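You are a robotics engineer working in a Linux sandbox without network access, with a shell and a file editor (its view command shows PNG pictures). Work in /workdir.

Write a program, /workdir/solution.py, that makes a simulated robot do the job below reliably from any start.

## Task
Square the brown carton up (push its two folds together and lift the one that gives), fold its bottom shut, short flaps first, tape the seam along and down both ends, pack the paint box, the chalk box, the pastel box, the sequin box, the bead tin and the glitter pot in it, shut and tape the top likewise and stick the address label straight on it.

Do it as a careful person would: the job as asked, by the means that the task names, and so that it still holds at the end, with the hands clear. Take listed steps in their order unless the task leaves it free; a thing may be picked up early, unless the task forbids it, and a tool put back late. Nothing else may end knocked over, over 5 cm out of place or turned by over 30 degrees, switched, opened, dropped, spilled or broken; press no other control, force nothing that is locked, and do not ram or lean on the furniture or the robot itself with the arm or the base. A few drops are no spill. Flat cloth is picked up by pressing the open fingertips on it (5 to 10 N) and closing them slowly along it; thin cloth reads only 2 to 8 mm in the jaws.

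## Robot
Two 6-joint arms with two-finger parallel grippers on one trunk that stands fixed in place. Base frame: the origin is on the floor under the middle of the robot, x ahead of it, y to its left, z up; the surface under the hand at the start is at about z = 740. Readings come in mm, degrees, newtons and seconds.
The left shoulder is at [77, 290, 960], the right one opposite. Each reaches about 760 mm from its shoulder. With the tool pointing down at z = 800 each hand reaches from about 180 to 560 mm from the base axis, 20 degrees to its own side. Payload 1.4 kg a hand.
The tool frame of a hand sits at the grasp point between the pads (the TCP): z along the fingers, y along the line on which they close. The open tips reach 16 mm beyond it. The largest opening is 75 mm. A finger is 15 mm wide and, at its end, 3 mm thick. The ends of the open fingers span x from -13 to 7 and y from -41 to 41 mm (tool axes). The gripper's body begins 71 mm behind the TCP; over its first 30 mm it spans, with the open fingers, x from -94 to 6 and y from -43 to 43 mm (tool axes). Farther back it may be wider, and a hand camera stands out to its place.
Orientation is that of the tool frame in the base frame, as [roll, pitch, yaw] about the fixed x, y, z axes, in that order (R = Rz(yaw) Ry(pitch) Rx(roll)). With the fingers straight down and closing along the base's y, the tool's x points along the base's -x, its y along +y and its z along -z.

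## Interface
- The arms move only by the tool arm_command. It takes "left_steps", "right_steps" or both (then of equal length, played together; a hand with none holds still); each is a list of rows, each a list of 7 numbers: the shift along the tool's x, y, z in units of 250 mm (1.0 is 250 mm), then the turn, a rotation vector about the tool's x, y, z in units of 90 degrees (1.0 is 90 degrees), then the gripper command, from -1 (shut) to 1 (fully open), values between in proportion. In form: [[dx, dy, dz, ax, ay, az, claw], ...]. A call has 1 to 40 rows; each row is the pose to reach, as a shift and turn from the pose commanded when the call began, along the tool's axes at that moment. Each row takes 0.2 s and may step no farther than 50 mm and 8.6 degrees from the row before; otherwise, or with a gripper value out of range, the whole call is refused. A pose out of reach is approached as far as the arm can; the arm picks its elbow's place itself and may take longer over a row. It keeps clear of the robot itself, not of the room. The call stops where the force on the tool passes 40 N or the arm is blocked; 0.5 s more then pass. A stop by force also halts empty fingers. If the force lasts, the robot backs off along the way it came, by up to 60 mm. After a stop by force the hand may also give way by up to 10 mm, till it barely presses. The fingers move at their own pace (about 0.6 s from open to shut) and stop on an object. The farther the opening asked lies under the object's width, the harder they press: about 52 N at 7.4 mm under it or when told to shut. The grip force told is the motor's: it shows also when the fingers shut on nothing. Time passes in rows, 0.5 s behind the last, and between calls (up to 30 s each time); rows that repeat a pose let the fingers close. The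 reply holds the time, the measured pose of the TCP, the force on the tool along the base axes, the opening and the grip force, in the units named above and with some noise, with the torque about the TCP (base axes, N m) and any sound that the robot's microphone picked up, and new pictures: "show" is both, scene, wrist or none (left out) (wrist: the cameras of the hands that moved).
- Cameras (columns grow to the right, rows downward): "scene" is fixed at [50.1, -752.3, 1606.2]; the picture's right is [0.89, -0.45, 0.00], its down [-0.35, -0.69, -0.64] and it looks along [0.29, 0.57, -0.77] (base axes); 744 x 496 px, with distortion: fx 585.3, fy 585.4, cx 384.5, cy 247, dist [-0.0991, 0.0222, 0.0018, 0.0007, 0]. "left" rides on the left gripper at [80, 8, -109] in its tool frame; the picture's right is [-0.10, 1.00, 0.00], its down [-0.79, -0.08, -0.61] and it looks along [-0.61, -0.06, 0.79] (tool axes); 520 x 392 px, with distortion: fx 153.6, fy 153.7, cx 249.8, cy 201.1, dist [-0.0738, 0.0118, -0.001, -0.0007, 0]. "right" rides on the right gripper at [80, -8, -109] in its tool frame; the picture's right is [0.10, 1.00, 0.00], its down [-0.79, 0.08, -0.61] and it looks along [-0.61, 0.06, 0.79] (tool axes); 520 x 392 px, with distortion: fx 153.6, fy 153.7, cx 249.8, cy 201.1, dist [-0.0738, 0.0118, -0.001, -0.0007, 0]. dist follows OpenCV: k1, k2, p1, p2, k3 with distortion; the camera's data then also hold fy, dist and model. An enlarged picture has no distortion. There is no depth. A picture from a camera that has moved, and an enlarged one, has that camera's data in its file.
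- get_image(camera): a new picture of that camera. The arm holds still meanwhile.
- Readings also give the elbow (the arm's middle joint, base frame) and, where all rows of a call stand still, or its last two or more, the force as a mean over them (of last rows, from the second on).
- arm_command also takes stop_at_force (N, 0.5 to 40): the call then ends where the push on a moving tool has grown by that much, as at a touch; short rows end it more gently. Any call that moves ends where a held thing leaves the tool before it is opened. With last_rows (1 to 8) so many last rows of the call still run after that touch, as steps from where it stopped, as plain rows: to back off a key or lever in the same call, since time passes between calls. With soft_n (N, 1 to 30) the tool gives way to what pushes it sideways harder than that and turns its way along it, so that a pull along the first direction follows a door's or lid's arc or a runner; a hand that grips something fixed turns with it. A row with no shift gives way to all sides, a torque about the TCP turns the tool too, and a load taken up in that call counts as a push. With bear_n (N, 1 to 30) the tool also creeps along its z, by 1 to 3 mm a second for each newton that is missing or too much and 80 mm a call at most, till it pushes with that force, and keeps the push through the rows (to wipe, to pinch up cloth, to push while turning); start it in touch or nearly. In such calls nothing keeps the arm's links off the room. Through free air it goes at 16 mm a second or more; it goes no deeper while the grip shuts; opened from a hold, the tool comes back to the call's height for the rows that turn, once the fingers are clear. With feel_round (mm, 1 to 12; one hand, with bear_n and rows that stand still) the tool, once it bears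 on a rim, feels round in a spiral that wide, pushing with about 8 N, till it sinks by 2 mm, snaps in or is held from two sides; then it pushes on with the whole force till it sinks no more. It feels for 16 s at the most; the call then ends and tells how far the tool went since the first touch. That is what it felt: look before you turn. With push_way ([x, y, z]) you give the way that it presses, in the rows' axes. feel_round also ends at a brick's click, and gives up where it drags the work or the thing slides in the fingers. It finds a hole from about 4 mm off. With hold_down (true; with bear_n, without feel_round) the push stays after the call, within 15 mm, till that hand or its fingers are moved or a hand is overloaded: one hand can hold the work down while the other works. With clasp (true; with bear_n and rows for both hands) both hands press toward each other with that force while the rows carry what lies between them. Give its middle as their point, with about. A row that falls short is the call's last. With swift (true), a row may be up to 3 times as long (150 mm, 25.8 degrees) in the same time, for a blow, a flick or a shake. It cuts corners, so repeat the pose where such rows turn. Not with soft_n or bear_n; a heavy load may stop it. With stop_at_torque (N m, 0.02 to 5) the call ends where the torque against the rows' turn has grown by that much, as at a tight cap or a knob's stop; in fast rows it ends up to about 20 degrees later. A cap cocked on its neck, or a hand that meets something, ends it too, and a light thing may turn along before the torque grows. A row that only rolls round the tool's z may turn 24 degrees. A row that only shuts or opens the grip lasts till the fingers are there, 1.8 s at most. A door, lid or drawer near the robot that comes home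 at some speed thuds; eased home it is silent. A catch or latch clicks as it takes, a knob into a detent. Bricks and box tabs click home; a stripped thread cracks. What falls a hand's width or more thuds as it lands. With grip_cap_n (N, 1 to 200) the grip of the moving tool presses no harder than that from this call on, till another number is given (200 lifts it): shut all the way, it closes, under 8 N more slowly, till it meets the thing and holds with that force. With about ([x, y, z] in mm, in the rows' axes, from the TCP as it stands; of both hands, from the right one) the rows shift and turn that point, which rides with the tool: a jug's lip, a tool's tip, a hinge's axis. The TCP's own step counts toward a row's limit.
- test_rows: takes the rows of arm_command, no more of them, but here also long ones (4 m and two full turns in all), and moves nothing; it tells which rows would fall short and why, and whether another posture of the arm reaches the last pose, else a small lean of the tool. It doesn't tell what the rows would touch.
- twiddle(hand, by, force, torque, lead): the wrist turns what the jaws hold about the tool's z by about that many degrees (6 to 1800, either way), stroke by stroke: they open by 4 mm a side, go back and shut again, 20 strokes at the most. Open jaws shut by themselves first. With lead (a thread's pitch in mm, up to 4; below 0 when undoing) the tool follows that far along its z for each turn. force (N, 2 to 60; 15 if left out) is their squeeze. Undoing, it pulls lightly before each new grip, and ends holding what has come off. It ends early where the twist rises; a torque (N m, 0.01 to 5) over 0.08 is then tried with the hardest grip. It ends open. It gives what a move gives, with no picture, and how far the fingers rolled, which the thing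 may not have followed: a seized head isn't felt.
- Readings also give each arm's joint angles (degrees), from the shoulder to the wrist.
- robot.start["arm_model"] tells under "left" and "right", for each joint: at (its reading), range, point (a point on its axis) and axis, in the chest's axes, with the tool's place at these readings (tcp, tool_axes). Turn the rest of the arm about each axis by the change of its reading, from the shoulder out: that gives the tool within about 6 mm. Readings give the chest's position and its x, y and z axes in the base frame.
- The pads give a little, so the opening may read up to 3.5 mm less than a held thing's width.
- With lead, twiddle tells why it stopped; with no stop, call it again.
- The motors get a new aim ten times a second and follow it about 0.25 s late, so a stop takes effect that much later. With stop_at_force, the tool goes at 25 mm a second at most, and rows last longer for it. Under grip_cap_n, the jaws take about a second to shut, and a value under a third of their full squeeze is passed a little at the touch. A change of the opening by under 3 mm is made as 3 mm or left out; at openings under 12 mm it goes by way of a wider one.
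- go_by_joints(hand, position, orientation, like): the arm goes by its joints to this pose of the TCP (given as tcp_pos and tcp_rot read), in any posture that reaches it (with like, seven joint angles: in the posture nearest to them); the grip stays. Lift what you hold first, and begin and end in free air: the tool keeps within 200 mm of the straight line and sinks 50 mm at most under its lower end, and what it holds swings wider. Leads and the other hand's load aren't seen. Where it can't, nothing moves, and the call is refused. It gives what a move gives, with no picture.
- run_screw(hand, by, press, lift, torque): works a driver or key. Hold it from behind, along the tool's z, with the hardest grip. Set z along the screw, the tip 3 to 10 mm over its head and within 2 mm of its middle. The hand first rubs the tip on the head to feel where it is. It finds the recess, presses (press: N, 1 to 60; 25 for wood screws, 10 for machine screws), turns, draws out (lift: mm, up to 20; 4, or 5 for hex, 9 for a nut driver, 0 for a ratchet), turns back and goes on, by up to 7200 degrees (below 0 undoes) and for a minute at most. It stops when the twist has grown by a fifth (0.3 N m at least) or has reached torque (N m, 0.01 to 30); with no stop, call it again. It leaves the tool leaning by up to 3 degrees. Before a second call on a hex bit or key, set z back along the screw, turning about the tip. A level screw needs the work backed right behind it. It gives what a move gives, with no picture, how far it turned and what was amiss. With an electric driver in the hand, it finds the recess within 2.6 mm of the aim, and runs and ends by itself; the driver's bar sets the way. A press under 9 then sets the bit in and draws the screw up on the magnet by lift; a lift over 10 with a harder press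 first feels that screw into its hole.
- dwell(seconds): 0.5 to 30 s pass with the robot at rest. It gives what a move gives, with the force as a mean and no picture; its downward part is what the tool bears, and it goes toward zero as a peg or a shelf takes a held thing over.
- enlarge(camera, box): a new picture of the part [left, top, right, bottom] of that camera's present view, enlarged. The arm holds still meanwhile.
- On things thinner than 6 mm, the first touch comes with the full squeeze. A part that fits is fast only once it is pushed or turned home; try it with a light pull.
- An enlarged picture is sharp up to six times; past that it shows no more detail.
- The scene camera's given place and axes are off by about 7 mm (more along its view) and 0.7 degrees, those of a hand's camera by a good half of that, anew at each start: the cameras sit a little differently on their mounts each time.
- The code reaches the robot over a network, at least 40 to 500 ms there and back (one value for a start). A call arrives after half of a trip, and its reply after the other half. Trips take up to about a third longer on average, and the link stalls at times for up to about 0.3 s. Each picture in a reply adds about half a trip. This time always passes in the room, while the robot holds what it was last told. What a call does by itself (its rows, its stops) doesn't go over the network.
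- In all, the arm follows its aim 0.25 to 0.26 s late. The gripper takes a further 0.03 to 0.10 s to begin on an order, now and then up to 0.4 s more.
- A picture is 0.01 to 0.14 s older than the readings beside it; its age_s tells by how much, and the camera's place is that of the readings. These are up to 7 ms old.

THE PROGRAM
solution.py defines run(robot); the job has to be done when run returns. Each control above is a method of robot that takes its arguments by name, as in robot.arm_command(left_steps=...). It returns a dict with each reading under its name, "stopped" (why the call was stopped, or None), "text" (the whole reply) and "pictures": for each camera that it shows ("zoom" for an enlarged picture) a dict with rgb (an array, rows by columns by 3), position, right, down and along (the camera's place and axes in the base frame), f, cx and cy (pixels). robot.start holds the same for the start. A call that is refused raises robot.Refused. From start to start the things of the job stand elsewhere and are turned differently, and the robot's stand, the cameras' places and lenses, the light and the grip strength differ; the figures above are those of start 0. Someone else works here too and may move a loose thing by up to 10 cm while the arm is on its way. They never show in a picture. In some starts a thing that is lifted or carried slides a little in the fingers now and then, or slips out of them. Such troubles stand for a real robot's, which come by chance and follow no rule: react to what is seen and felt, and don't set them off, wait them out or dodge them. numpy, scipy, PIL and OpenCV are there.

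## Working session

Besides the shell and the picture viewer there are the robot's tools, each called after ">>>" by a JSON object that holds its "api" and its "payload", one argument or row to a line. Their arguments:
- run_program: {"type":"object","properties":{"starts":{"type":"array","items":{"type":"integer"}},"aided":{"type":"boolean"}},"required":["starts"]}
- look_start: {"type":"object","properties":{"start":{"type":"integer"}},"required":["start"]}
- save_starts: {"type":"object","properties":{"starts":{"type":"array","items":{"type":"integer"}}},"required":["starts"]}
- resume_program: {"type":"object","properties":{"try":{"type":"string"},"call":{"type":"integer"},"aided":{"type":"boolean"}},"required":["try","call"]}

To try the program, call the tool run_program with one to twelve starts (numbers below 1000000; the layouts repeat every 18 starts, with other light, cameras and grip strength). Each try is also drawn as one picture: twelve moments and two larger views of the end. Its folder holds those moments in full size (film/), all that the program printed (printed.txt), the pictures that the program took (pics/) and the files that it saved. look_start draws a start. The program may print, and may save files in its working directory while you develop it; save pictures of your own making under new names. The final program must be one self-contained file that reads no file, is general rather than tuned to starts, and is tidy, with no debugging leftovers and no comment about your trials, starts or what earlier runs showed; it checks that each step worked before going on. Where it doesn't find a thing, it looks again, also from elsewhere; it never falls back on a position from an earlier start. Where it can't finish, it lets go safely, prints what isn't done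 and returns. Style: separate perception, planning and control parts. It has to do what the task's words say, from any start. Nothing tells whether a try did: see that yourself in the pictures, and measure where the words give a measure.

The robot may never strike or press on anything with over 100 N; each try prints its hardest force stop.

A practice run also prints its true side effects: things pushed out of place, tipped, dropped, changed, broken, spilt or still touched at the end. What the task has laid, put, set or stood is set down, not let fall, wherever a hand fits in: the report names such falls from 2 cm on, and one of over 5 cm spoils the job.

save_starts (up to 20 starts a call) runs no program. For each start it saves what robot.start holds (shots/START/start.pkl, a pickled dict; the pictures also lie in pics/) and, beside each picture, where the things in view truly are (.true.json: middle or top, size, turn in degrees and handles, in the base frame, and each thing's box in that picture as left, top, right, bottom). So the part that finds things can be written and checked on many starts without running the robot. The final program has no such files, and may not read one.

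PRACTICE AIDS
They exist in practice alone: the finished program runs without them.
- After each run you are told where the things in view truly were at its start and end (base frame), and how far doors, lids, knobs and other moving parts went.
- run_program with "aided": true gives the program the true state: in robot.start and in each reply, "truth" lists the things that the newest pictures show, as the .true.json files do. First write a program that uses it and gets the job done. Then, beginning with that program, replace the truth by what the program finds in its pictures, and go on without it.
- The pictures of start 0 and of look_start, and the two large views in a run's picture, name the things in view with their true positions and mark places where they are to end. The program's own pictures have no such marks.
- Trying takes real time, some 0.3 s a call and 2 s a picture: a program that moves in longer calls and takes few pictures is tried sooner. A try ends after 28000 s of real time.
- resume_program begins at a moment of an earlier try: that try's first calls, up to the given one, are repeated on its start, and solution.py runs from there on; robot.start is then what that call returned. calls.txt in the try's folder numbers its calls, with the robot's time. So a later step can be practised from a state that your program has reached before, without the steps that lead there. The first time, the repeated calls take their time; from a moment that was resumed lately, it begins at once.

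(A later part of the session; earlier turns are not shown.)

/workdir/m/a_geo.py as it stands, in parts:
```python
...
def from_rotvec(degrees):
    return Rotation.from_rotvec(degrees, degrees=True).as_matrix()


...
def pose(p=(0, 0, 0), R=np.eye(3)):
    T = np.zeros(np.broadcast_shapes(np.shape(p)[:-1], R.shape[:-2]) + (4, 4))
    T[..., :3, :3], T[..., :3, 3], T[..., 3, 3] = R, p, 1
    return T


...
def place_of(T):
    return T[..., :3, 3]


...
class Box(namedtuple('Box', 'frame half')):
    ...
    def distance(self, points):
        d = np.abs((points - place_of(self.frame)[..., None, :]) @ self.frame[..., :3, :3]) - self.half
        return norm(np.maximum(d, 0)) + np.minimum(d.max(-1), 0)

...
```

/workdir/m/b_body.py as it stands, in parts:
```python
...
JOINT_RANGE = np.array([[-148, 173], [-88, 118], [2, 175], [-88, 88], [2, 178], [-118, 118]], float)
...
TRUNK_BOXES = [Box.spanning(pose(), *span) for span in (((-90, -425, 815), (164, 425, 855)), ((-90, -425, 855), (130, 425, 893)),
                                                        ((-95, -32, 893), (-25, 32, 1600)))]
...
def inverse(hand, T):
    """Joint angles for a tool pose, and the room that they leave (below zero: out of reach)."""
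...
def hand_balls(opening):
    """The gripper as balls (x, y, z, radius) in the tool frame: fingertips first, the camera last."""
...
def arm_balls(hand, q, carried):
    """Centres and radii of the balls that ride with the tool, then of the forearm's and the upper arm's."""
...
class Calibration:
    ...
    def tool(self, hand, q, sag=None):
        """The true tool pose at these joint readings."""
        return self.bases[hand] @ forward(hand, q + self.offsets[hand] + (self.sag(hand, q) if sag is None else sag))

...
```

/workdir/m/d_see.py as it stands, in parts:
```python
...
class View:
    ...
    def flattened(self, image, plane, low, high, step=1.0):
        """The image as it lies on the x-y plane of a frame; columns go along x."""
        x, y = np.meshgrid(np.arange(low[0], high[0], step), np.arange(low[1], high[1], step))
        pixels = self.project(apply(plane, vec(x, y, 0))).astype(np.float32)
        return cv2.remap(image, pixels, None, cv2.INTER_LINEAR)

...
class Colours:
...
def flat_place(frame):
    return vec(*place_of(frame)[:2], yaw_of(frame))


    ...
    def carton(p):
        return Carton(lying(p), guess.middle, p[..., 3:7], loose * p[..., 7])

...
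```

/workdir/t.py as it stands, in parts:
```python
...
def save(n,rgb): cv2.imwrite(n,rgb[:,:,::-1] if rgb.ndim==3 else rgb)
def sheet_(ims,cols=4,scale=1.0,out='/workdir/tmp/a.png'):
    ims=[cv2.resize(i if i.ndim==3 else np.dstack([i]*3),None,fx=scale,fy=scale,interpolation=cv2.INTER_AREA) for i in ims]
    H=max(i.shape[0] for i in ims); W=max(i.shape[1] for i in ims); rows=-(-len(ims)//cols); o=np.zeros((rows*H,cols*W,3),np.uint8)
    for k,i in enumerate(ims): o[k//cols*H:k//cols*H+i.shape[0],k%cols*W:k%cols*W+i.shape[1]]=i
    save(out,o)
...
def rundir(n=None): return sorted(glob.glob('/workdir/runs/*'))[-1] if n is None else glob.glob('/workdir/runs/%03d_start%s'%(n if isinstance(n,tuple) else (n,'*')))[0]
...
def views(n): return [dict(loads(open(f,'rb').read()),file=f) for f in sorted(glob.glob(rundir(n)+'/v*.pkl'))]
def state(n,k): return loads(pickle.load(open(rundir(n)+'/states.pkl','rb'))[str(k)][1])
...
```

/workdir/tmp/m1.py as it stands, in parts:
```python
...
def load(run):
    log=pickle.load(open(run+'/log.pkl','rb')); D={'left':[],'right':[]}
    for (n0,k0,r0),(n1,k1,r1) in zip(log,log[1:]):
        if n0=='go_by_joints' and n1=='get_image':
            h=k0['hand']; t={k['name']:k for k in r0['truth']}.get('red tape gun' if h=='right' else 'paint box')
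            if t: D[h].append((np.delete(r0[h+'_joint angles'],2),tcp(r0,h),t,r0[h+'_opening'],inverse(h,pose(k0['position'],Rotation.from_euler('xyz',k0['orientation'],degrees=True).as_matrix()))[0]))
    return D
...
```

View /workdir/tmp/a.png

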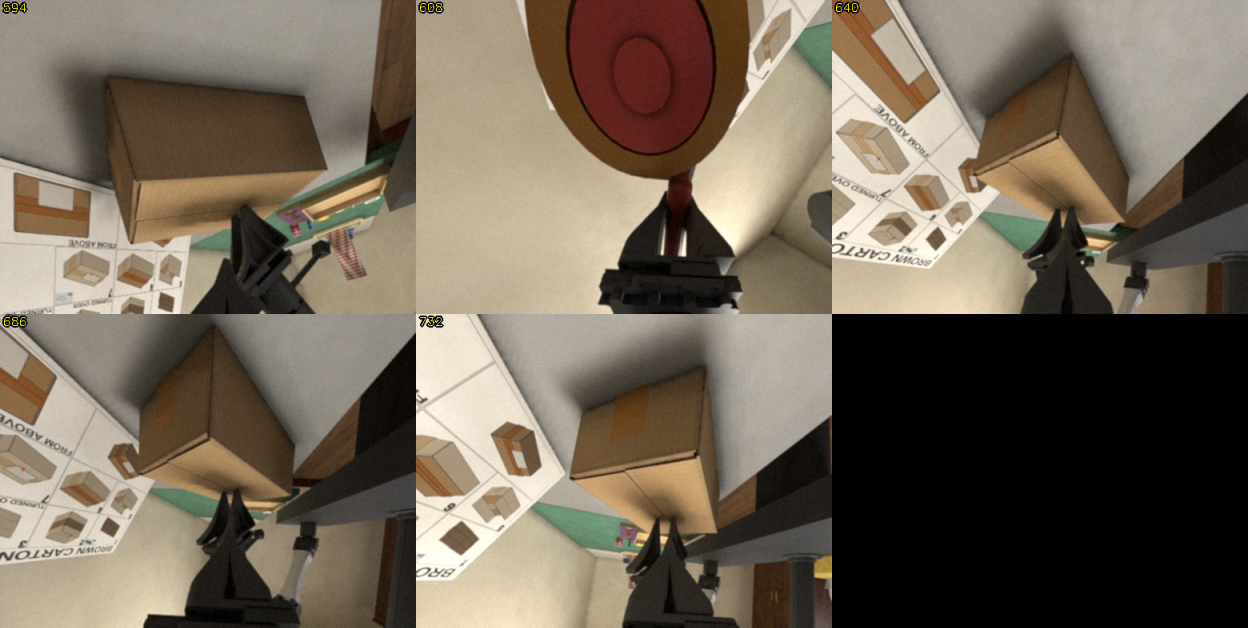

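```bash
cd /workdir && ./py - <<'E'
from t import *
vs=[v for v in views((80,2)) if v['tag']=='0']
job=state((80,2),1)[0]
v=vs[1]['view']; v.pose=job.rig.calibration.tool(v.hand,v.q,v.sag)@job.rig.calibration.mounts[v.hand]@v.mount
ims=[]
for d in vs[1:]:
    v=d['view']; v.pose=job.rig.calibration.tool(v.hand,v.q,v.sag)@job.rig.calibration.mounts[v.hand]@v.mount
    ims.append(v.flattened(v.rgb,job.sheet,(-210,0),(210,297),0.36)[::-1].astype(float))
save('tmp/a.png',np.median(ims,0).astype(np.uint8))
E
RUN=080_start1 N=400 ./L "roll 748" | grep -v "fit\| mv" | cut -c1-125 | head -40 | awk 'NR<7||NR>24'
```

```text
runs/080_start1
 roll 748 [-148 -57 88] off [-2 1 -1] shift [0 0 0] trim [0.9 -0.1 -0.6] 
 roll 749 [-134 -57 88] off [1 -0 1] shift [0 0 0] trim [1.1 0 -0.7] heard: rip
 roll 750 [-134 -42 88] off [-1 -0 -3] shift [-0 -0 0] trim [0.8 0 -0.5] heard: rip
 roll 751 [-134 -27 88] off [-1 -0 -4] shift [-0 -0 0] trim [0.4 0 0 ] 
 roll 752 [-134 -12 88] off [-1 1 -2] shift [-0 -0 0] trim [0 0 0.6] heard: rip
 roll 775 [91 12 41] off [-0 -1 0] shift [-0 0 -7] trim [0.3 0.5 0 ] heard: rip
 roll 776 [112 12 40] off [1 2 0] shift [-0 0 -6] trim [0.2 0.6 0 ] heard: rip
 roll 777 [122 12 40] off [-1 13 -21] shift [-0 0 -6] trim [0.1 0.6 0 ] 
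 roll 778 [130 9 40] off [-5 -0 -21] shift [-0 0 -6] trim [0.1 0.6 -0.4] 
 roll 779 [134 -1 40] off [-2 -6 -5] shift [-0 0 -6] trim [0.1 0.3 -0.8] heard: rip
 roll 780 [134 -10 40] off [-2 -5 -2] shift [-0 0 -6] trim [0.1 0 -0.8] 
 roll 781 [134 -10 40] off [-1 -1 -4] shift [-0 -4 -6] trim [0.5 0 -0.6] 
 roll 782 [134 -24 40] off [-1 -1 2] shift [-0 -5 -6] trim [0.5 0 -0.2] heard: rip
 roll 783 [134 -38 40] off [-0 0 3] shift [-0 -6 -6] trim [0.8 0 -0.5] 
 roll 784 [134 -52 40] off [1 0 0] shift [-0 -6 -6] trim [1 0 -0.9] heard: rip, snap, rip
 TROUBLE 784 the tape broke off too soon 3 ['attempt:1998', 'tape:2367', 'roll:2344']
 ! 788 arm_command heard: snap
== end call 796 t 1798 real 2009 views 158
```

View /workdir/tmp/a.png

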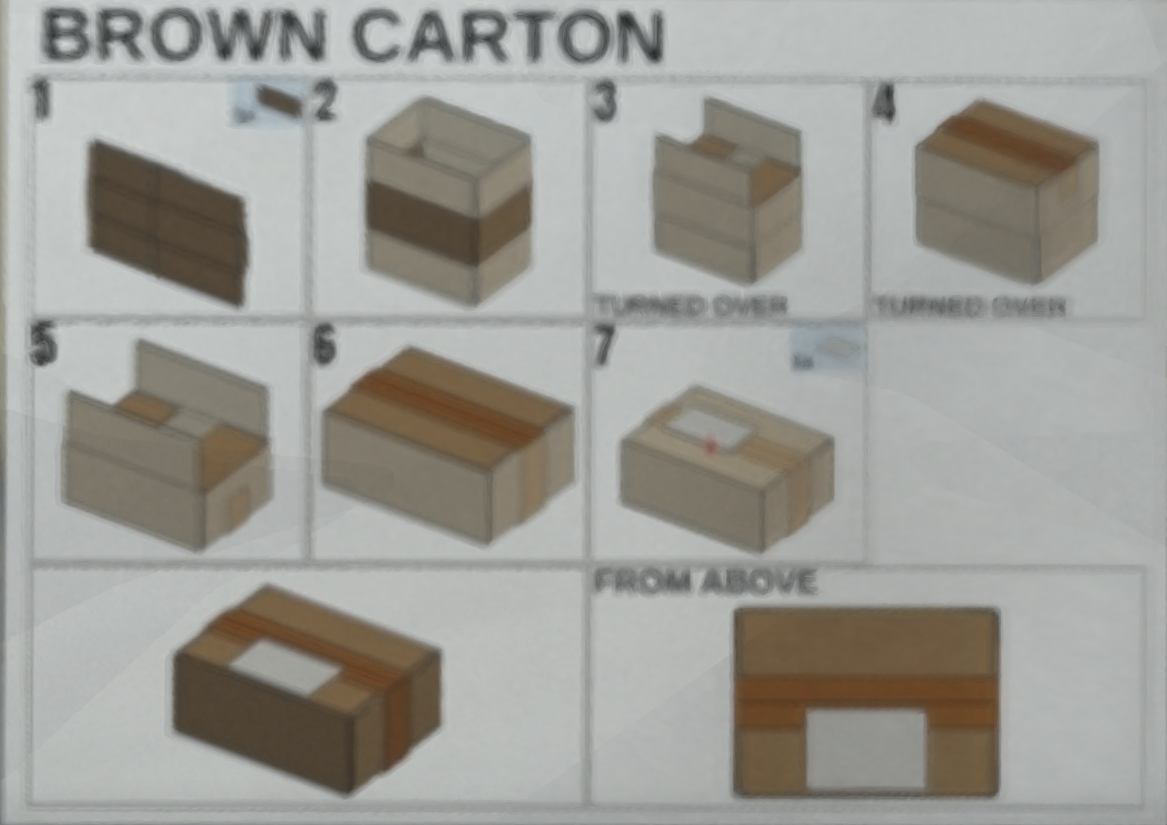

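```bash
cd /workdir && RUN=080_start0 N=400 ./L "== 8" | grep -v "fit" | grep -B1 -A5 "last look" | grep -v "^--" | cut -c1-125 | head -48; RUN=080_start1 N=400 ./L "== 11" | grep -v "fit" | grep -B1 -A4 "last look" | grep -v "^--" | cut -c1-125 | head -22; sed -n '/^# -* packing/,/^# -* the label/p' m/e_plan2.py | head -70
```

```text
 mv 406 l [388 119 820] err [1 1 2] 0d F [-2 2 0] w [0 0 0] o 64.8
 last look [-1 -1.3 0 ] 0.63 0.96 [-3.1 -3.6 0.9]
 mv 408 l [387 117 754] err [1 -0 5] 0d F [-0 0 2] w [0 0 0] o 64.8
 mv 409 l [386 117 752] err [-0 0 3] 0d F [-1 1 1] w [0 0 0] o 0.0
 TROUBLE 409 the left hand does not hold what it should 5 ['attempt:1998', '<lambda>:1991', 'pack:2385', 'take:2410', 'check_
 mv 410 l [384 119 821] err [-2 2 -1] 1d F [4 -2 -1] w [0 0 0] o 0.0
 mv 411 r [333 -184 1099] err [1 2 -0] 1d F [-1 1 -1] w [0 0 0] o 0.0
 mv 426 l [324 174 821] err [-1 -1 3] 1d F [-0 0 1] w [0 0 0] o 64.8
 last look [-0.2 3.2 0 ] 0.51 0.97 [-3.2 -3.6 0.3]
 mv 428 l [325 177 751] err [0 -1 3] 0d F [0 -0 1] w [0 0 0] o 64.8
 mv 429 l [324 178 750] err [-1 -0 2] 0d F [-0 -0 1] w [0 0 0] o 44.2
 mv 430 l [323 178 816] err [-2 -0 -2] 0d F [-1 0 -1] w [0 0 0] o 44.2
 mv 431 r [289 -390 1058] err [-1 -0 -2] 0d F [-0 0 -2] w [0 0 0] o 0.0
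 mv 432 l [370 -116 962] err [-0 2 1] 0d F [0 0 -0] w [0 0 0] o 44.2
 mv 445 l [225 126 818] err [0 -0 1] 0d F [-0 2 0] w [0 0 0] o 72.0
 last look [-0.6 -0.9 0 ] 0.65 0.97 [-2.3 -2.9 0.8]
 ! 447 arm_command the left forearm leant on something, up to 15 N
 mv 447 l [241 108 768] err [17 -18 21] 5d F [-5 6 12] w [0 0 0] o 72.0
 ! 448 arm_command the left forearm leant on something, up to 18 N
 mv 448 l [246 104 765] err [22 -22 19] 7d F [-3 4 9] w [0 0 0] o 0.0
 TROUBLE 448 the left hand does not hold what it should 5 ['attempt:1998', '<lambda>:1991', 'pack:2385', 'take:2410', 'check_
 mv 459 l [222 128 816] err [-1 1 -1] 0d F [1 0 0] w [0 0 0] o 72.2
 last look [0.6 -1.5 0 ] 0.66 0.97 [-2.1 -3.2 1.5]
 ! 461 arm_command the left forearm leant on something, up to 11 N
 mv 461 l [250 100 760] err [26 -26 13] 8d F [-0 2 6] w [0 0 0] o 72.2
 ! 462 arm_command the left forearm leant on something, up to 19 N
 mv 462 l [258 104 760] err [34 -23 13] 9d F [1 4 6] w [0 0 0] o 0.0
 TROUBLE 462 the left hand does not hold what it should 5 ['attempt:1998', '<lambda>:1991', 'pack:2385', 'take:2410', 'check_
 mv 486 l [223 128 819] err [-1 2 2] 1d F [1 0 0] w [0 0 0] o 72.2
 last look [0.9 -0 0 ] 0.65 0.97 [-1.9 -3.1 0.7]
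 ! 488 arm_command the left forearm leant on something, up to 14 N
 mv 488 l [246 104 765] err [22 -22 19] 7d F [-3 5 10] w [0 0 0] o 72.2
 ! 489 arm_command the left forearm leant on something, up to 18 N
 mv 489 l [251 105 765] err [26 -21 18] 7d F [-2 4 10] w [0 0 0] o 0.0
 TROUBLE 489 the left hand does not hold what it should 5 ['attempt:1998', '<lambda>:1991', 'pack:2385', 'take:2410', 'check_
 mv 500 l [225 127 817] err [0 0 0] 0d F [0 1 -1] w [0 0 0] o 72.2
 last look [0.8 -0.3 0 ] 0.65 0.97 [-1.5 -2.2 0.8]
 ! 502 arm_command the left forearm leant on something, up to 13 N
 mv 502 l [252 99 761] err [27 -28 14] 8d F [-1 3 7] w [0 0 0] o 72.2
 ! 503 arm_command the left forearm leant on something, up to 16 N
 mv 503 l [259 102 761] err [33 -25 14] 9d F [1 4 7] w [0 0 0] o 0.0
 TROUBLE 503 the left hand does not hold what it should 5 ['attempt:1998', '<lambda>:1991', 'pack:2385', 'take:2410', 'check_
 mv 420 l [653 144 823] err [1 1 2] 0d F [-7 3 1] w [0 0 0] o 64.4
 last look [-0 -2.3 0 ] 0.68 0.96 [-3.5 1 -1.7]
 mv 422 l [652 141 755] err [-0 -0 4] 0d F [-1 0 1] w [0 0 0] o 64.4
 mv 423 l [653 142 754] err [0 0 3] 0d F [1 -1 1] w [0 0 0] o 42.6
 mv 424 l [653 141 816] err [1 -0 -5] 0d F [-1 -0 -2] w [0 0 0] o 42.6
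 mv 425 l [429 259 816] err [-1 -1 5] 0d F [-0 0 0] w [0 0 0] o 42.6
 mv 438 l [427 268 818] err [-1 -2 1] 0d F [2 -0 0] w [0 0 0] o 64.8
 last look [0.9 -2.1 0 ] 0.68 0.96 [-4.3 0.6 1.4]
 mv 440 l [429 267 750] err [-0 -1 3] 0d F [-0 0 1] w [0 0 0] o 64.8
 mv 441 l [428 267 750] err [-0 -0 2] 0d F [-0 -0 1] w [0 0 0] o 0.0
 TROUBLE 441 the left hand does not hold what it should 5 ['attempt:1998', '<lambda>:1991', 'pack:2385', 'take:2410', 'check_
 mv 442 l [427 268 817] err [-1 0 -3] 1d F [1 0 -1] w [0 0 0] o 0.0
 mv 452 l [357 239 818] err [2 -1 1] 1d F [1 0 0] w [0 0 0] o 65.2
 last look [-3 -2.2 0 ] 0.67 0.95 [-4.6 0.1 0.8]
 mv 454 l [351 239 749] err [-1 0 2] 0d F [0 0 1] w [0 0 0] o 65.2
 mv 455 l [351 239 748] err [-2 1 1] 0d F [0 -0 1] w [0 0 0] o 42.8
 mv 456 l [353 238 814] err [0 -1 -3] 0d F [0 0 -1] w [0 0 0] o 42.8
 mv 457 l [340 -141 964] err [0 0 4] 1d F [-0 -0 0] w [0 0 0] o 42.8
 mv 470 l [484 109 819] err [1 -1 2] 1d F [-3 -0 0] w [0 0 0] o 72.2
 last look [1.2 -1.6 0 ] 0.72 0.96 [-0.8 1.9 20.9]
 mv 472 l [484 109 752] err [-0 0 5] 0d F [1 -0 1] w [0 0 0] o 72.2
 mv 473 l [484 109 750] err [-0 0 3] 0d F [-2 1 1] w [0 0 0] o 50.0
```

```bash
cd /workdir && grep -n "TRUNK_BOXES =" -B1 -A3 m/b_body.py; sed -n '/^def hand_balls/,/^class Calib/p' m/b_body.py; ./py - <<'E'
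from t import *
log=pickle.load(open(rundir((80,0))+'/log.pkl','rb'))
for n,name,kw,r in log:
    if n in (445,447,448):
        T=pose(r['left_tcp_pos'],Rotation.from_euler('xyz',r['left_tcp_rot'],degrees=True).as_matrix())
        print(n,r['left_tcp_pos'],r['left_tcp_rot'],r['left_elbow'],r['left_joint angles'],'x',T[:3,0].round(2),'z',T[:3,2].round(2))
        q=inverse('left',T)[0]; c,rad=arm_balls('left',q,hand_balls(72))
        for b in TRUNK_BOXES:
            d=b.distance(c)-rad; k=np.argsort(d)[:3]; print('   ',[(int(i),c[i].round().tolist(),round(d[i])) for i in k])
job=state((80,0),9)[0]
print(flat_place(job.carton.frame), job.station)
E
ls runs/080_start0/film
```

```text
13-FULL_OPENING = 75.0
14:TRUNK_BOXES = [Box.spanning(pose(), *span) for span in (((-90, -425, 815), (164, 425, 855)), ((-90, -425, 855), (130, 425, 893)),
15-                                                        ((-95, -32, 893), (-25, 32, 1600)))]
16-
17-
def hand_balls(opening):
    """The gripper as balls (x, y, z, radius) in the tool frame: fingertips first, the camera last."""
    finger = [(0.5, 1.5, 11, 5), (-5, 3, -2, 10), (-7, 6, -20, 14), (-28, 6, -23, 13), (-12, 8, -45, 19), (-45, 8, -42, 16),
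              (-72, 8, -54, 13), (-45, 8, -62, 18), (-87, 8, -64, 11)]
    balls = [(x, s * (opening / 2 + y), z, r) for x, y, z, r in finger for s in (1, -1)]
    balls += [(x, y, -86, 17) for x in (-79, -44, -9) for y in (-28, 0, 28)]
    balls += [(-44, 0, z, 32) for z in (-112, -140, -168)] + [(18, 0, -122, 11), (48, 0, -122, 11), (85, 0, -122, 23)]
    return np.array(balls, float)


TIP_BALLS, CAMERA_BALLS, FOREARM_BALLS, UPPER_ARM_BALLS = 4, 3, 5, 4


def arm_balls(hand, q, carried):
    """Centres and radii of the balls that ride with the tool, then of the forearm's and the upper arm's."""
    frames = link_frames(hand, q)
    root, elbow, wrist = (place_of(frames[k])[..., None, :] for k in (1, 2, 3))
    fore = wrist + (elbow - wrist) * np.linspace(0, 1, FOREARM_BALLS)[:, None]
    upper = elbow + (root - elbow) * np.linspace(0.25, 1, UPPER_ARM_BALLS)[:, None]
    centres = np.concatenate([apply_each(frames[-1], carried[:, :3]), fore, upper], -2)
    return centres, np.r_[carried[:, 3], [45.0] * (FOREARM_BALLS + UPPER_ARM_BALLS)]


class Calibration:
445 [218.9, 119.0, 837.4] [-178.6, -3.1, 134.7] [120.0, 235.1, 1215.1] [47.3, 14.9, 0.0, 122.6, 45.6, 88.5, 2.0] x [-0.7  0.7  0.1] z [-0.1  0.  -1. ]
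    [(5, [195.0, 84.0, 858.0], 17), (3, [195.0, 88.0, 840.0], 21), (1, [191.0, 93.0, 827.0], 22)]
    [(41, [74.0, 285.0, 960.0], 22), (9, [199.0, 79.0, 883.0], 50), (5, [195.0, 84.0, 858.0], 51)]
    [(36, [155.0, 197.0, 1180.0], 199), (37, [120.0, 235.0, 1215.0], 205), (35, [191.0, 158.0, 1145.0], 205)]
447 [234.6, 100.6, 788.7] [-178.3, 2.4, 135.1] [139.0, 213.8, 1204.9] [47.4, 21.6, 0.0, 126.1, 29.9, 88.4, 2.5] x [-0.7  0.7 -0. ] z [ 0.  -0.1 -1. ]
    [(9, [212.0, 63.0, 835.0], 29), (32, [173.0, 167.0, 907.0], 30), (5, [210.0, 67.0, 810.0], 32)]
    [(41, [74.0, 285.0, 960.0], 22), (32, [173.0, 167.0, 907.0], 23), (31, [200.0, 141.0, 909.0], 60)]
    [(36, [170.0, 181.0, 1162.0], 200), (37, [139.0, 214.0, 1206.0], 200), (38, [123.0, 232.0, 1144.0], 204)]
448 [239.5, 96.3, 786.4] [-178.7, 3.8, 135.3] [140.0, 213.1, 1204.9] [47.5, 21.9, 0.0, 126.1, 28.2, 88.9, 2.8] x [-0.7  0.7 -0.1] z [ 0.  -0.1 -1. ]
    [(32, [175.0, 164.0, 902.0], 26), (9, [216.0, 59.0, 833.0], 33), (5, [214.0, 63.0, 808.0], 37)]
    [(41, [74.0, 285.0, 960.0], 22), (32, [175.0, 164.0, 902.0], 23), (31, [202.0, 138.0, 905.0], 62)]
    [(37, [140.0, 213.0, 1205.0], 200), (36, [171.0, 179.0, 1161.0], 200), (38, [123.0, 231.0, 1144.0], 203)]
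[337.  -96.5 -28. ] [ 391.6 -100. ]
00_0s.png
01_40s.png
02_67s.png
03_118s.png
04_195s.png
05_242s.png
06_338s.png
07_453s.png
08_641s.png
09_892s.png
10_990s.png
11_1128s.png
```

```bash
cd /workdir && sed -n '/^def plan_gun_grasp/,/^def plan_station/p' m/e_plan2.py; RUN=080_start0 N=400 ./L "== 9" | grep "SEE\|pick\|stage" | head -8
```

```text
def plan_gun_grasp(planner, gun, grip):
    """The easiest grip near this one for the lying gun, and the margin that it leaves."""
    def build(p):
        return raised(gun @ gun_grip(grip + p * (0, 0, 1, 0))[:, None], vec(70, 0))

    best, margin = planner.choose(planner.gauge('right', 50, touching=True, without=['gun'], other=None), build, (0,), (1.5,), rounds=2)
    return grip + best * vec(0, 0, 1, 0), margin


def plan_gun_place(planner, gun, keep_clear):
    """A place near this one where the lying gun can be taken with either grip."""
    gauge = planner.gauge('right', 50, touching=True, without=['gun', 'carton'], other=None)
    boxes = keep_clear + [box for name, some in planner.obstacles.items() if name not in ('gun', 'carton') for box in some]
    handle, balls = pose((TAPING_GRIP[0], 32.5, 0)), GUN_BALLS[:, :3]
    rightmost = apply_each(gun, balls)[:, 1].min()

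    def frames(p):
        return lying(p, GUN_LYING) @ inv(handle)

    def build(p):
        return raised(frames(p)[:, None] @ gun_grip([TAPING_GRIP, TURNING_GRIP] * 2), vec(0, 0, 70, 70))

    def cost(poses):
        points = apply_each(poses[:, 0] @ inv(gun_grip(TAPING_GRIP)), balls)
        free = np.min([(box.distance(points) - GUN_BALLS[:, 3]).min(-1) for box in boxes], 0)
        return np.maximum(25 - free, 0) + 0.5 * np.maximum(rightmost - 70 - points[..., 1].min(-1), 0)

    here = flat_place(gun @ handle)
    return frames(planner.solve(gauge, build, here + (0, 0, 25), (40, 40, 30), 'turn the tape gun', cost, 0)[0])


# ---------------------------------------------------------------------------------------------------- the goods
# The goods go in two piles, to either side of the seam and clear of the short flaps' swing.
PILES = {1: ('paint box', 'sequin box', 'bead tin'), -1: ('chalk box', 'pastel box', 'glitter pot')}
Pick = namedtuple('Pick', 'here there grip width margin')  # the tool at both ends and in the good's frame; the width it holds


def packed_pose(carton, good, tilt=0.0):
    """Where a good belongs in the carton; tilted inward about its lower edge, it leaves the hand room at the wall."""
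    side, names = next((side, names) for side, names in PILES.items() if good.name in names)
    below = names[:names.index(good.name)]
    height = 2 * CARD + sum(other.size[2] for other in GOODS if other.name in below)
    edge = pose(side * good.size[1] / 2 * EY)
    return carton.frame @ level_pose(side * (37 - len(below)), 0, height, 90) @ turned(edge, EX, -side * tilt) @ inv(edge)


def good_load(good, pick):
    length, width, height = good.size
    centres = vec(np.linspace(-1, 1, 3) * (length - width + 20) / 2, 0, height / 2)
    return Load(np.column_stack([apply_each(inv(pick.grip), centres), np.full(3, width / 2 + 2)]), np.zeros(3), 0.6, pick.width)


def plan_pick(planner, good, frame, destination, freely=False):
    """How the left hand takes a good to its destination. With `freely` it may lean far, and the good may land turned.

    A box may be taken either way round and a round good from any side; the fingers lean only along the faces that they hold.
    """
    length, width, height = good.size
    options = []
    for here, there in itertools.product(range(0, 360, 90 if good.round or (freely and length < 65) else 180), (0, 180)):
        across = length if here % 180 else width
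        slide = 0 if good.round or here % 180 else (length - 45) / 3

        def grips(p, here=here, slide=slide):
            turn = level_pose(0, 0, 0, here + good.round * p[..., 2])
            return turn, pose(vec(np.clip(p[..., 0], -slide, slide), 0, FINGERTIP[2] + 0.3 * height), leaning(vec(p[..., 1], 0, 0)))

        def build(p, there=there, grips=grips):
            turn, grip = grips(p)
            ends = np.stack([frame @ turn @ grip, turned(destination, EZ, there + p[:, 3]) @ grip], 1)
            return raised(ends[:, [0, 0, 1, 1]], vec(0, 70, 0, 60 if freely else 35))

        gauge = planner.gauge('left', across + 8, touching=True, without=[good.name, 'packed'], other=None)
        best, margin = planner.choose(gauge, build, np.zeros(4), (8, 30, 30, 50) if freely else (8, 6, 30, 2), rounds=5)
        options.append(Pick(*build(best[None])[0, [0, 2]], np.matmul(*grips(best)), across, margin))
    return max(options, key=lambda pick: min(pick.margin, 6) - 5 * norm(pick.here[:2, 2]))


def plan_way_in(planner, pick, carton):
    """Poses from over the upright flaps down to just over the good's place; high up, the hand has to lean outward."""
    heights = np.linspace(TABLE + carton.middle + ON_FLAPS + 22 - (pick.there @ inv(pick.grip))[2, 3], 30, 7)
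    outward = unit(place_of(pick.there)[:2] - shoulder('left')[:2])

    def build(p):
        knots = np.concatenate([np.zeros((len(p), 1, 4)), p.reshape(-1, 2, 4)], 1)
        k = blend(knots, heights[[-1, 3, 0]], heights)
        return pose(place_of(pick.there) + vec(k[..., 0], k[..., 1], heights), rot(EY, -k[..., 2]) @ rot(EX, k[..., 3]) @ pick.there[:3, :3])

    centre = np.r_[0, 0, 6 * outward, 0, 0, 18 * outward]
    return planner.solve(planner.gauge('left', pick.width + 7, other=None), build, centre, (10, 10, 6, 6, 20, 20, 12, 12), 'reach into the carton', least=-10)[1]


# ---------------------------------------------------------------------------------------------------- the label
LABEL_FROM_SEAM, LABELLING_YAW, LABEL_PINCH = 41.0, -25.0, -53.0
LAYING = vec((-43, -43, -46, -51), (95, 45, 30, 15), (5, 5, 10, 24))  # the tool's x, z and pitch as the label comes down


def label_tool(label, x, z, pitch, roll):
    """The right tool lying on its side, in line with the label."""
    return label @ pose(vec(x, 0, z), tool_axes(vec(0, pitch, roll)))


def label_load(roll):
    centres = vec((-20, 15, 15, 45, 45), (0, 20, -20, 20, -20), (0, -10, -10, -28, -28))
    return Load(np.column_stack([apply_each(inv(label_tool(pose(), LABEL_PINCH, 0, 0, roll)), centres), np.full(5, 22)]), np.zeros(3), 0.01, 0.0)


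def labelling_place(station, label):
    """Where the carton leaves the right hand room at the feeder."""
    return level_pose(station[0], max(station[1], label[1, 3] + 300, -60), TABLE, LABELLING_YAW)


def label_place(carton):
    """Where the label belongs: along the seam, on the far flap."""
    return carton.frame @ level_pose(LABEL_FROM_SEAM, 0, carton.top, 90)


def plan_label_pinch(planner, label, place):
    """The right hand's roll, and its poses: before the label's free end, at it, and with the label lifted off."""
    options = []
    for roll in (90, -90):
        def build(p, roll=roll):
            pitch = np.clip(p, 3, 35)
            back = vec(50, 0, 0)
            return label_tool(label, LABEL_PINCH - back * cos(pitch), back * sin(pitch) + vec(0, 0, 70), pitch, roll)

        gauge = planner.gauge('right', 30, touching=True, without=['feeder'], other=None)
        best, margin = planner.choose(gauge, build, (8,), (12,), rounds=3)
        room = inverse('right', label_tool(place, *LAYING.T, roll))[1].min() - planner.ROOM
        options.append((min(margin, room, 6) - 0.1 * best[0], roll, build(best[None])[0]))
    merit, roll, poses = max(options, key=lambda option: option[0])
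    if merit < -9:
        raise Trouble('the right arm has no room to take the label')
    return roll, poses


# ------------------------------------------------------------------------------------------------- places to work at
def plan_station(planner, sheet):
 SEE 442 carton [339.1 -94.6 -28.1] [0 0 0 0] sk 0 | T90 mid [339.5 -92 792 ] yaw -28.7 bt:1 ft:1 lt:1 lw:89 rt:0
 SEE 444 good chalk box [222.3 130 129.1] err [-1.7 -2 0.1]
 pick -0.5141297073916213 52 [-4 4.9 -56.6]
 SEE 456 carton [341.9 -102.6 -29.5] [0 0 0 0] sk -0 | T90 mid [342 -98 792] yaw -30.2 bt:1 ft:1 lt:1 lw:89 rt:0
 SEE 458 good chalk box [221.3 130.3 128.3] err [-2.7 -1.7 -0.7]
 pick -0.9541509465160729 52 [-3.5 4.5 -56.7]
 SEE 470 carton [361.7 -106.7 -21.7] [0 0 0 0] sk 0 | T90 mid [362.5 -104.5 792 ] yaw -22.5 bt:1 ft:1 lt:1 lw:89 rb:90 rt:0
 SEE 483 carton [338.5 -103.2 -26.4] [0 0 0 0] sk -0 | T90 mid [340.5 -98 792 ] yaw -27.6 bt:-1 ft:1 lt:1 lw:89 rt:0
```

```bash
cd /workdir && ./py - <<'E'
from t import *
log=pickle.load(open(rundir((80,0))+'/log.pkl','rb'))
L={n:(name,kw,r) for n,name,kw,r in log}
def P(r): return pose(r['left_tcp_pos'],Rotation.from_euler('xyz',r['left_tcp_rot'],degrees=True).as_matrix())
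T=P(L[445][2]); row=np.array(L[447][1]['left_steps'][-1])
G=T@pose(row[:3]*250,from_rotvec(row[3:6]*90))
print('cmd',inverse('left',G)[0],place_of(G)); print('got',inverse('left',P(L[447][2]))[0]); print('got',inverse('left',P(L[448][2]))[0]); print(JOINT_RANGE.T, L[447][2]['left_ft_torque'],L[448][2]['left_ft_torque'])
print(L[447][2]['text'][-400:])
vs=[v for v in views((80,0)) if int(v['file'][-7:-4]) in (446,)]
sheet_([vs[0]['view'].rgb, cv2.imread(glob.glob(rundir((80,0))+'/film/10*')[0])[:,:,::-1]],2,1)
E
```

```text
cmd [ 47.7  26.  127.7  29.4  88.5   2.3] [218.  117.4 767. ]
got [ 47.4  21.5 126.2  29.8  88.4   2.5]
got [ 47.5  21.9 126.1  28.2  88.9   2.8]
[[-148.  -88.    2.  -88.    2. -118.]
 [ 173.  118.  175.   88.  178.  118.]] [-1.12, -1.11, 0.07] [-0.5, -0.43, 0.07]
t_opening: 0.0
right_grasp_force: 40.3
right_joint angles: [19.2, -30.0, 0.0, 109.4, 72.1, 78.9, 33.7]
right_elbow: [-46.1, -336.8, 1189.0]
left joints allow a turn about the tool's z of: [10.0, -110.0]
the left forearm leant on something, up to 15 N
chest position: [-0.3, 0.1, 959.9]
chest axes: [[1.0, 0.0, 0.0003], [0.0, 1.0, -0.0001], [-0.0003, 0.0001, 1.0]]
stops so far: 1, the hardest at 40 N
```

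View /workdir/tmp/a.png

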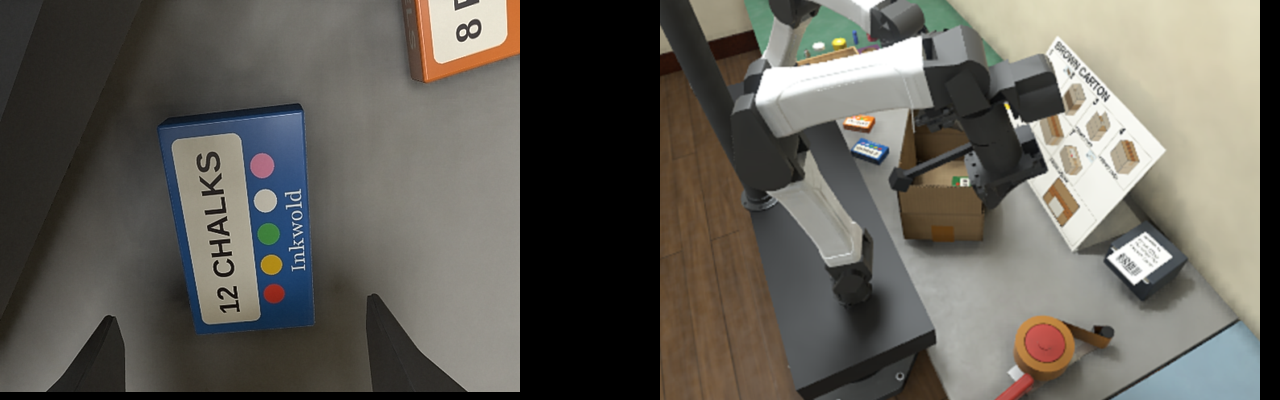

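```bash
cd /workdir && wc -l m/*.py dev.py && cat mk S L && ls
```

```text
   166 m/a_geo.py
   157 m/b_body.py
   143 m/c_things.py
   521 m/d_see.py
   189 m/e_plan.py
   382 m/e_plan2.py
   169 m/f_control.py
   245 m/g_job.py
   512 m/h_job.py
   126 dev.py
  2610 total
#!/bin/bash
# ./mk [extra.py ...]   env: R=run:state  U=until  VB=1
cd /workdir; cat m/*.py dev.py "$@" > solution.py
[ -n "$U" ] && echo "UNTIL = $U" >> solution.py
echo "VERBOSE = True" >> solution.py; [ -n "$W" ] && echo "WATCH = ($W); SNAP = ${SN:-0}" >> solution.py
[ -n "$R" ] && python3 - "$R" <<'P'
import sys,pickle,zlib,base64,glob
t,k=sys.argv[1].split(':'); t,s=(t+'.*').split('.')[:2]; d=glob.glob(f'/workdir/runs/{int(t):03d}_start{s}')[0]
n,b=pickle.load(open(d+'/states.pkl','rb'))[k]
open('/workdir/solution.py','a').write('\nRESUME=(%d,%r)\n'%(n,base64.b64encode(zlib.compress(b)).decode()))
print('resume',d.split('/')[-1],n)
P
python3 -m py_compile solution.py; [ -n "$D" ] && { python3 dry2.py $D 2>&1 | cut -c1-200 | tail -${N:-12}; }; date +%T
#!/bin/bash
# ./S run [start] : steps and troubles
cd /workdir; for d in runs/$(printf %03d $1)_start${2:-*}; do echo "#### $d"; grep "^==\|TROUBLE\|REFUSED\|  ! .*\(stopped\|reach\|thud\|left the\)" $d/dev.txt | sed "s/ real [0-9]*//; s/'attempt:[0-9]*', //; s/the readings are from.*//; s/== \([0-9]*\) .* call/==\1/; s/ t [0-9]*//; s/'//g" | cut -c1-${W:-150} | awk '/^==/{printf "%s; ", $0; n=1; next}{if(n)print ""; n=0; print}END{print ""}'; done
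#!/bin/bash
# ./L [pattern-to-start] : dev.txt of the last run(s)
cd /workdir; d=$(ls -d runs/* | tail -1); [ -n "$RUN" ] && d=$(ls -d runs/$RUN*|head -1); echo $d
if [ -n "$1" ]; then sed -n "/$1/,\$p" $d/dev.txt; else cat $d/dev.txt; fi | sed 's/\. / /g; s/\.\]/]/g; s/  */ /g; s/\[ /[/g' | cut -c1-${W:-170} | head -${N:-70}
L
S
T
__pycache__
b
build.sh
dev.py
dry.py
dry2.py
ed.py
embed.py
exp
id
ideal.py
m
mk
mont.py
opt.py
pics
py
runs
shots
show
solution.py
src
start0
t.py
tmp
tools.py
```

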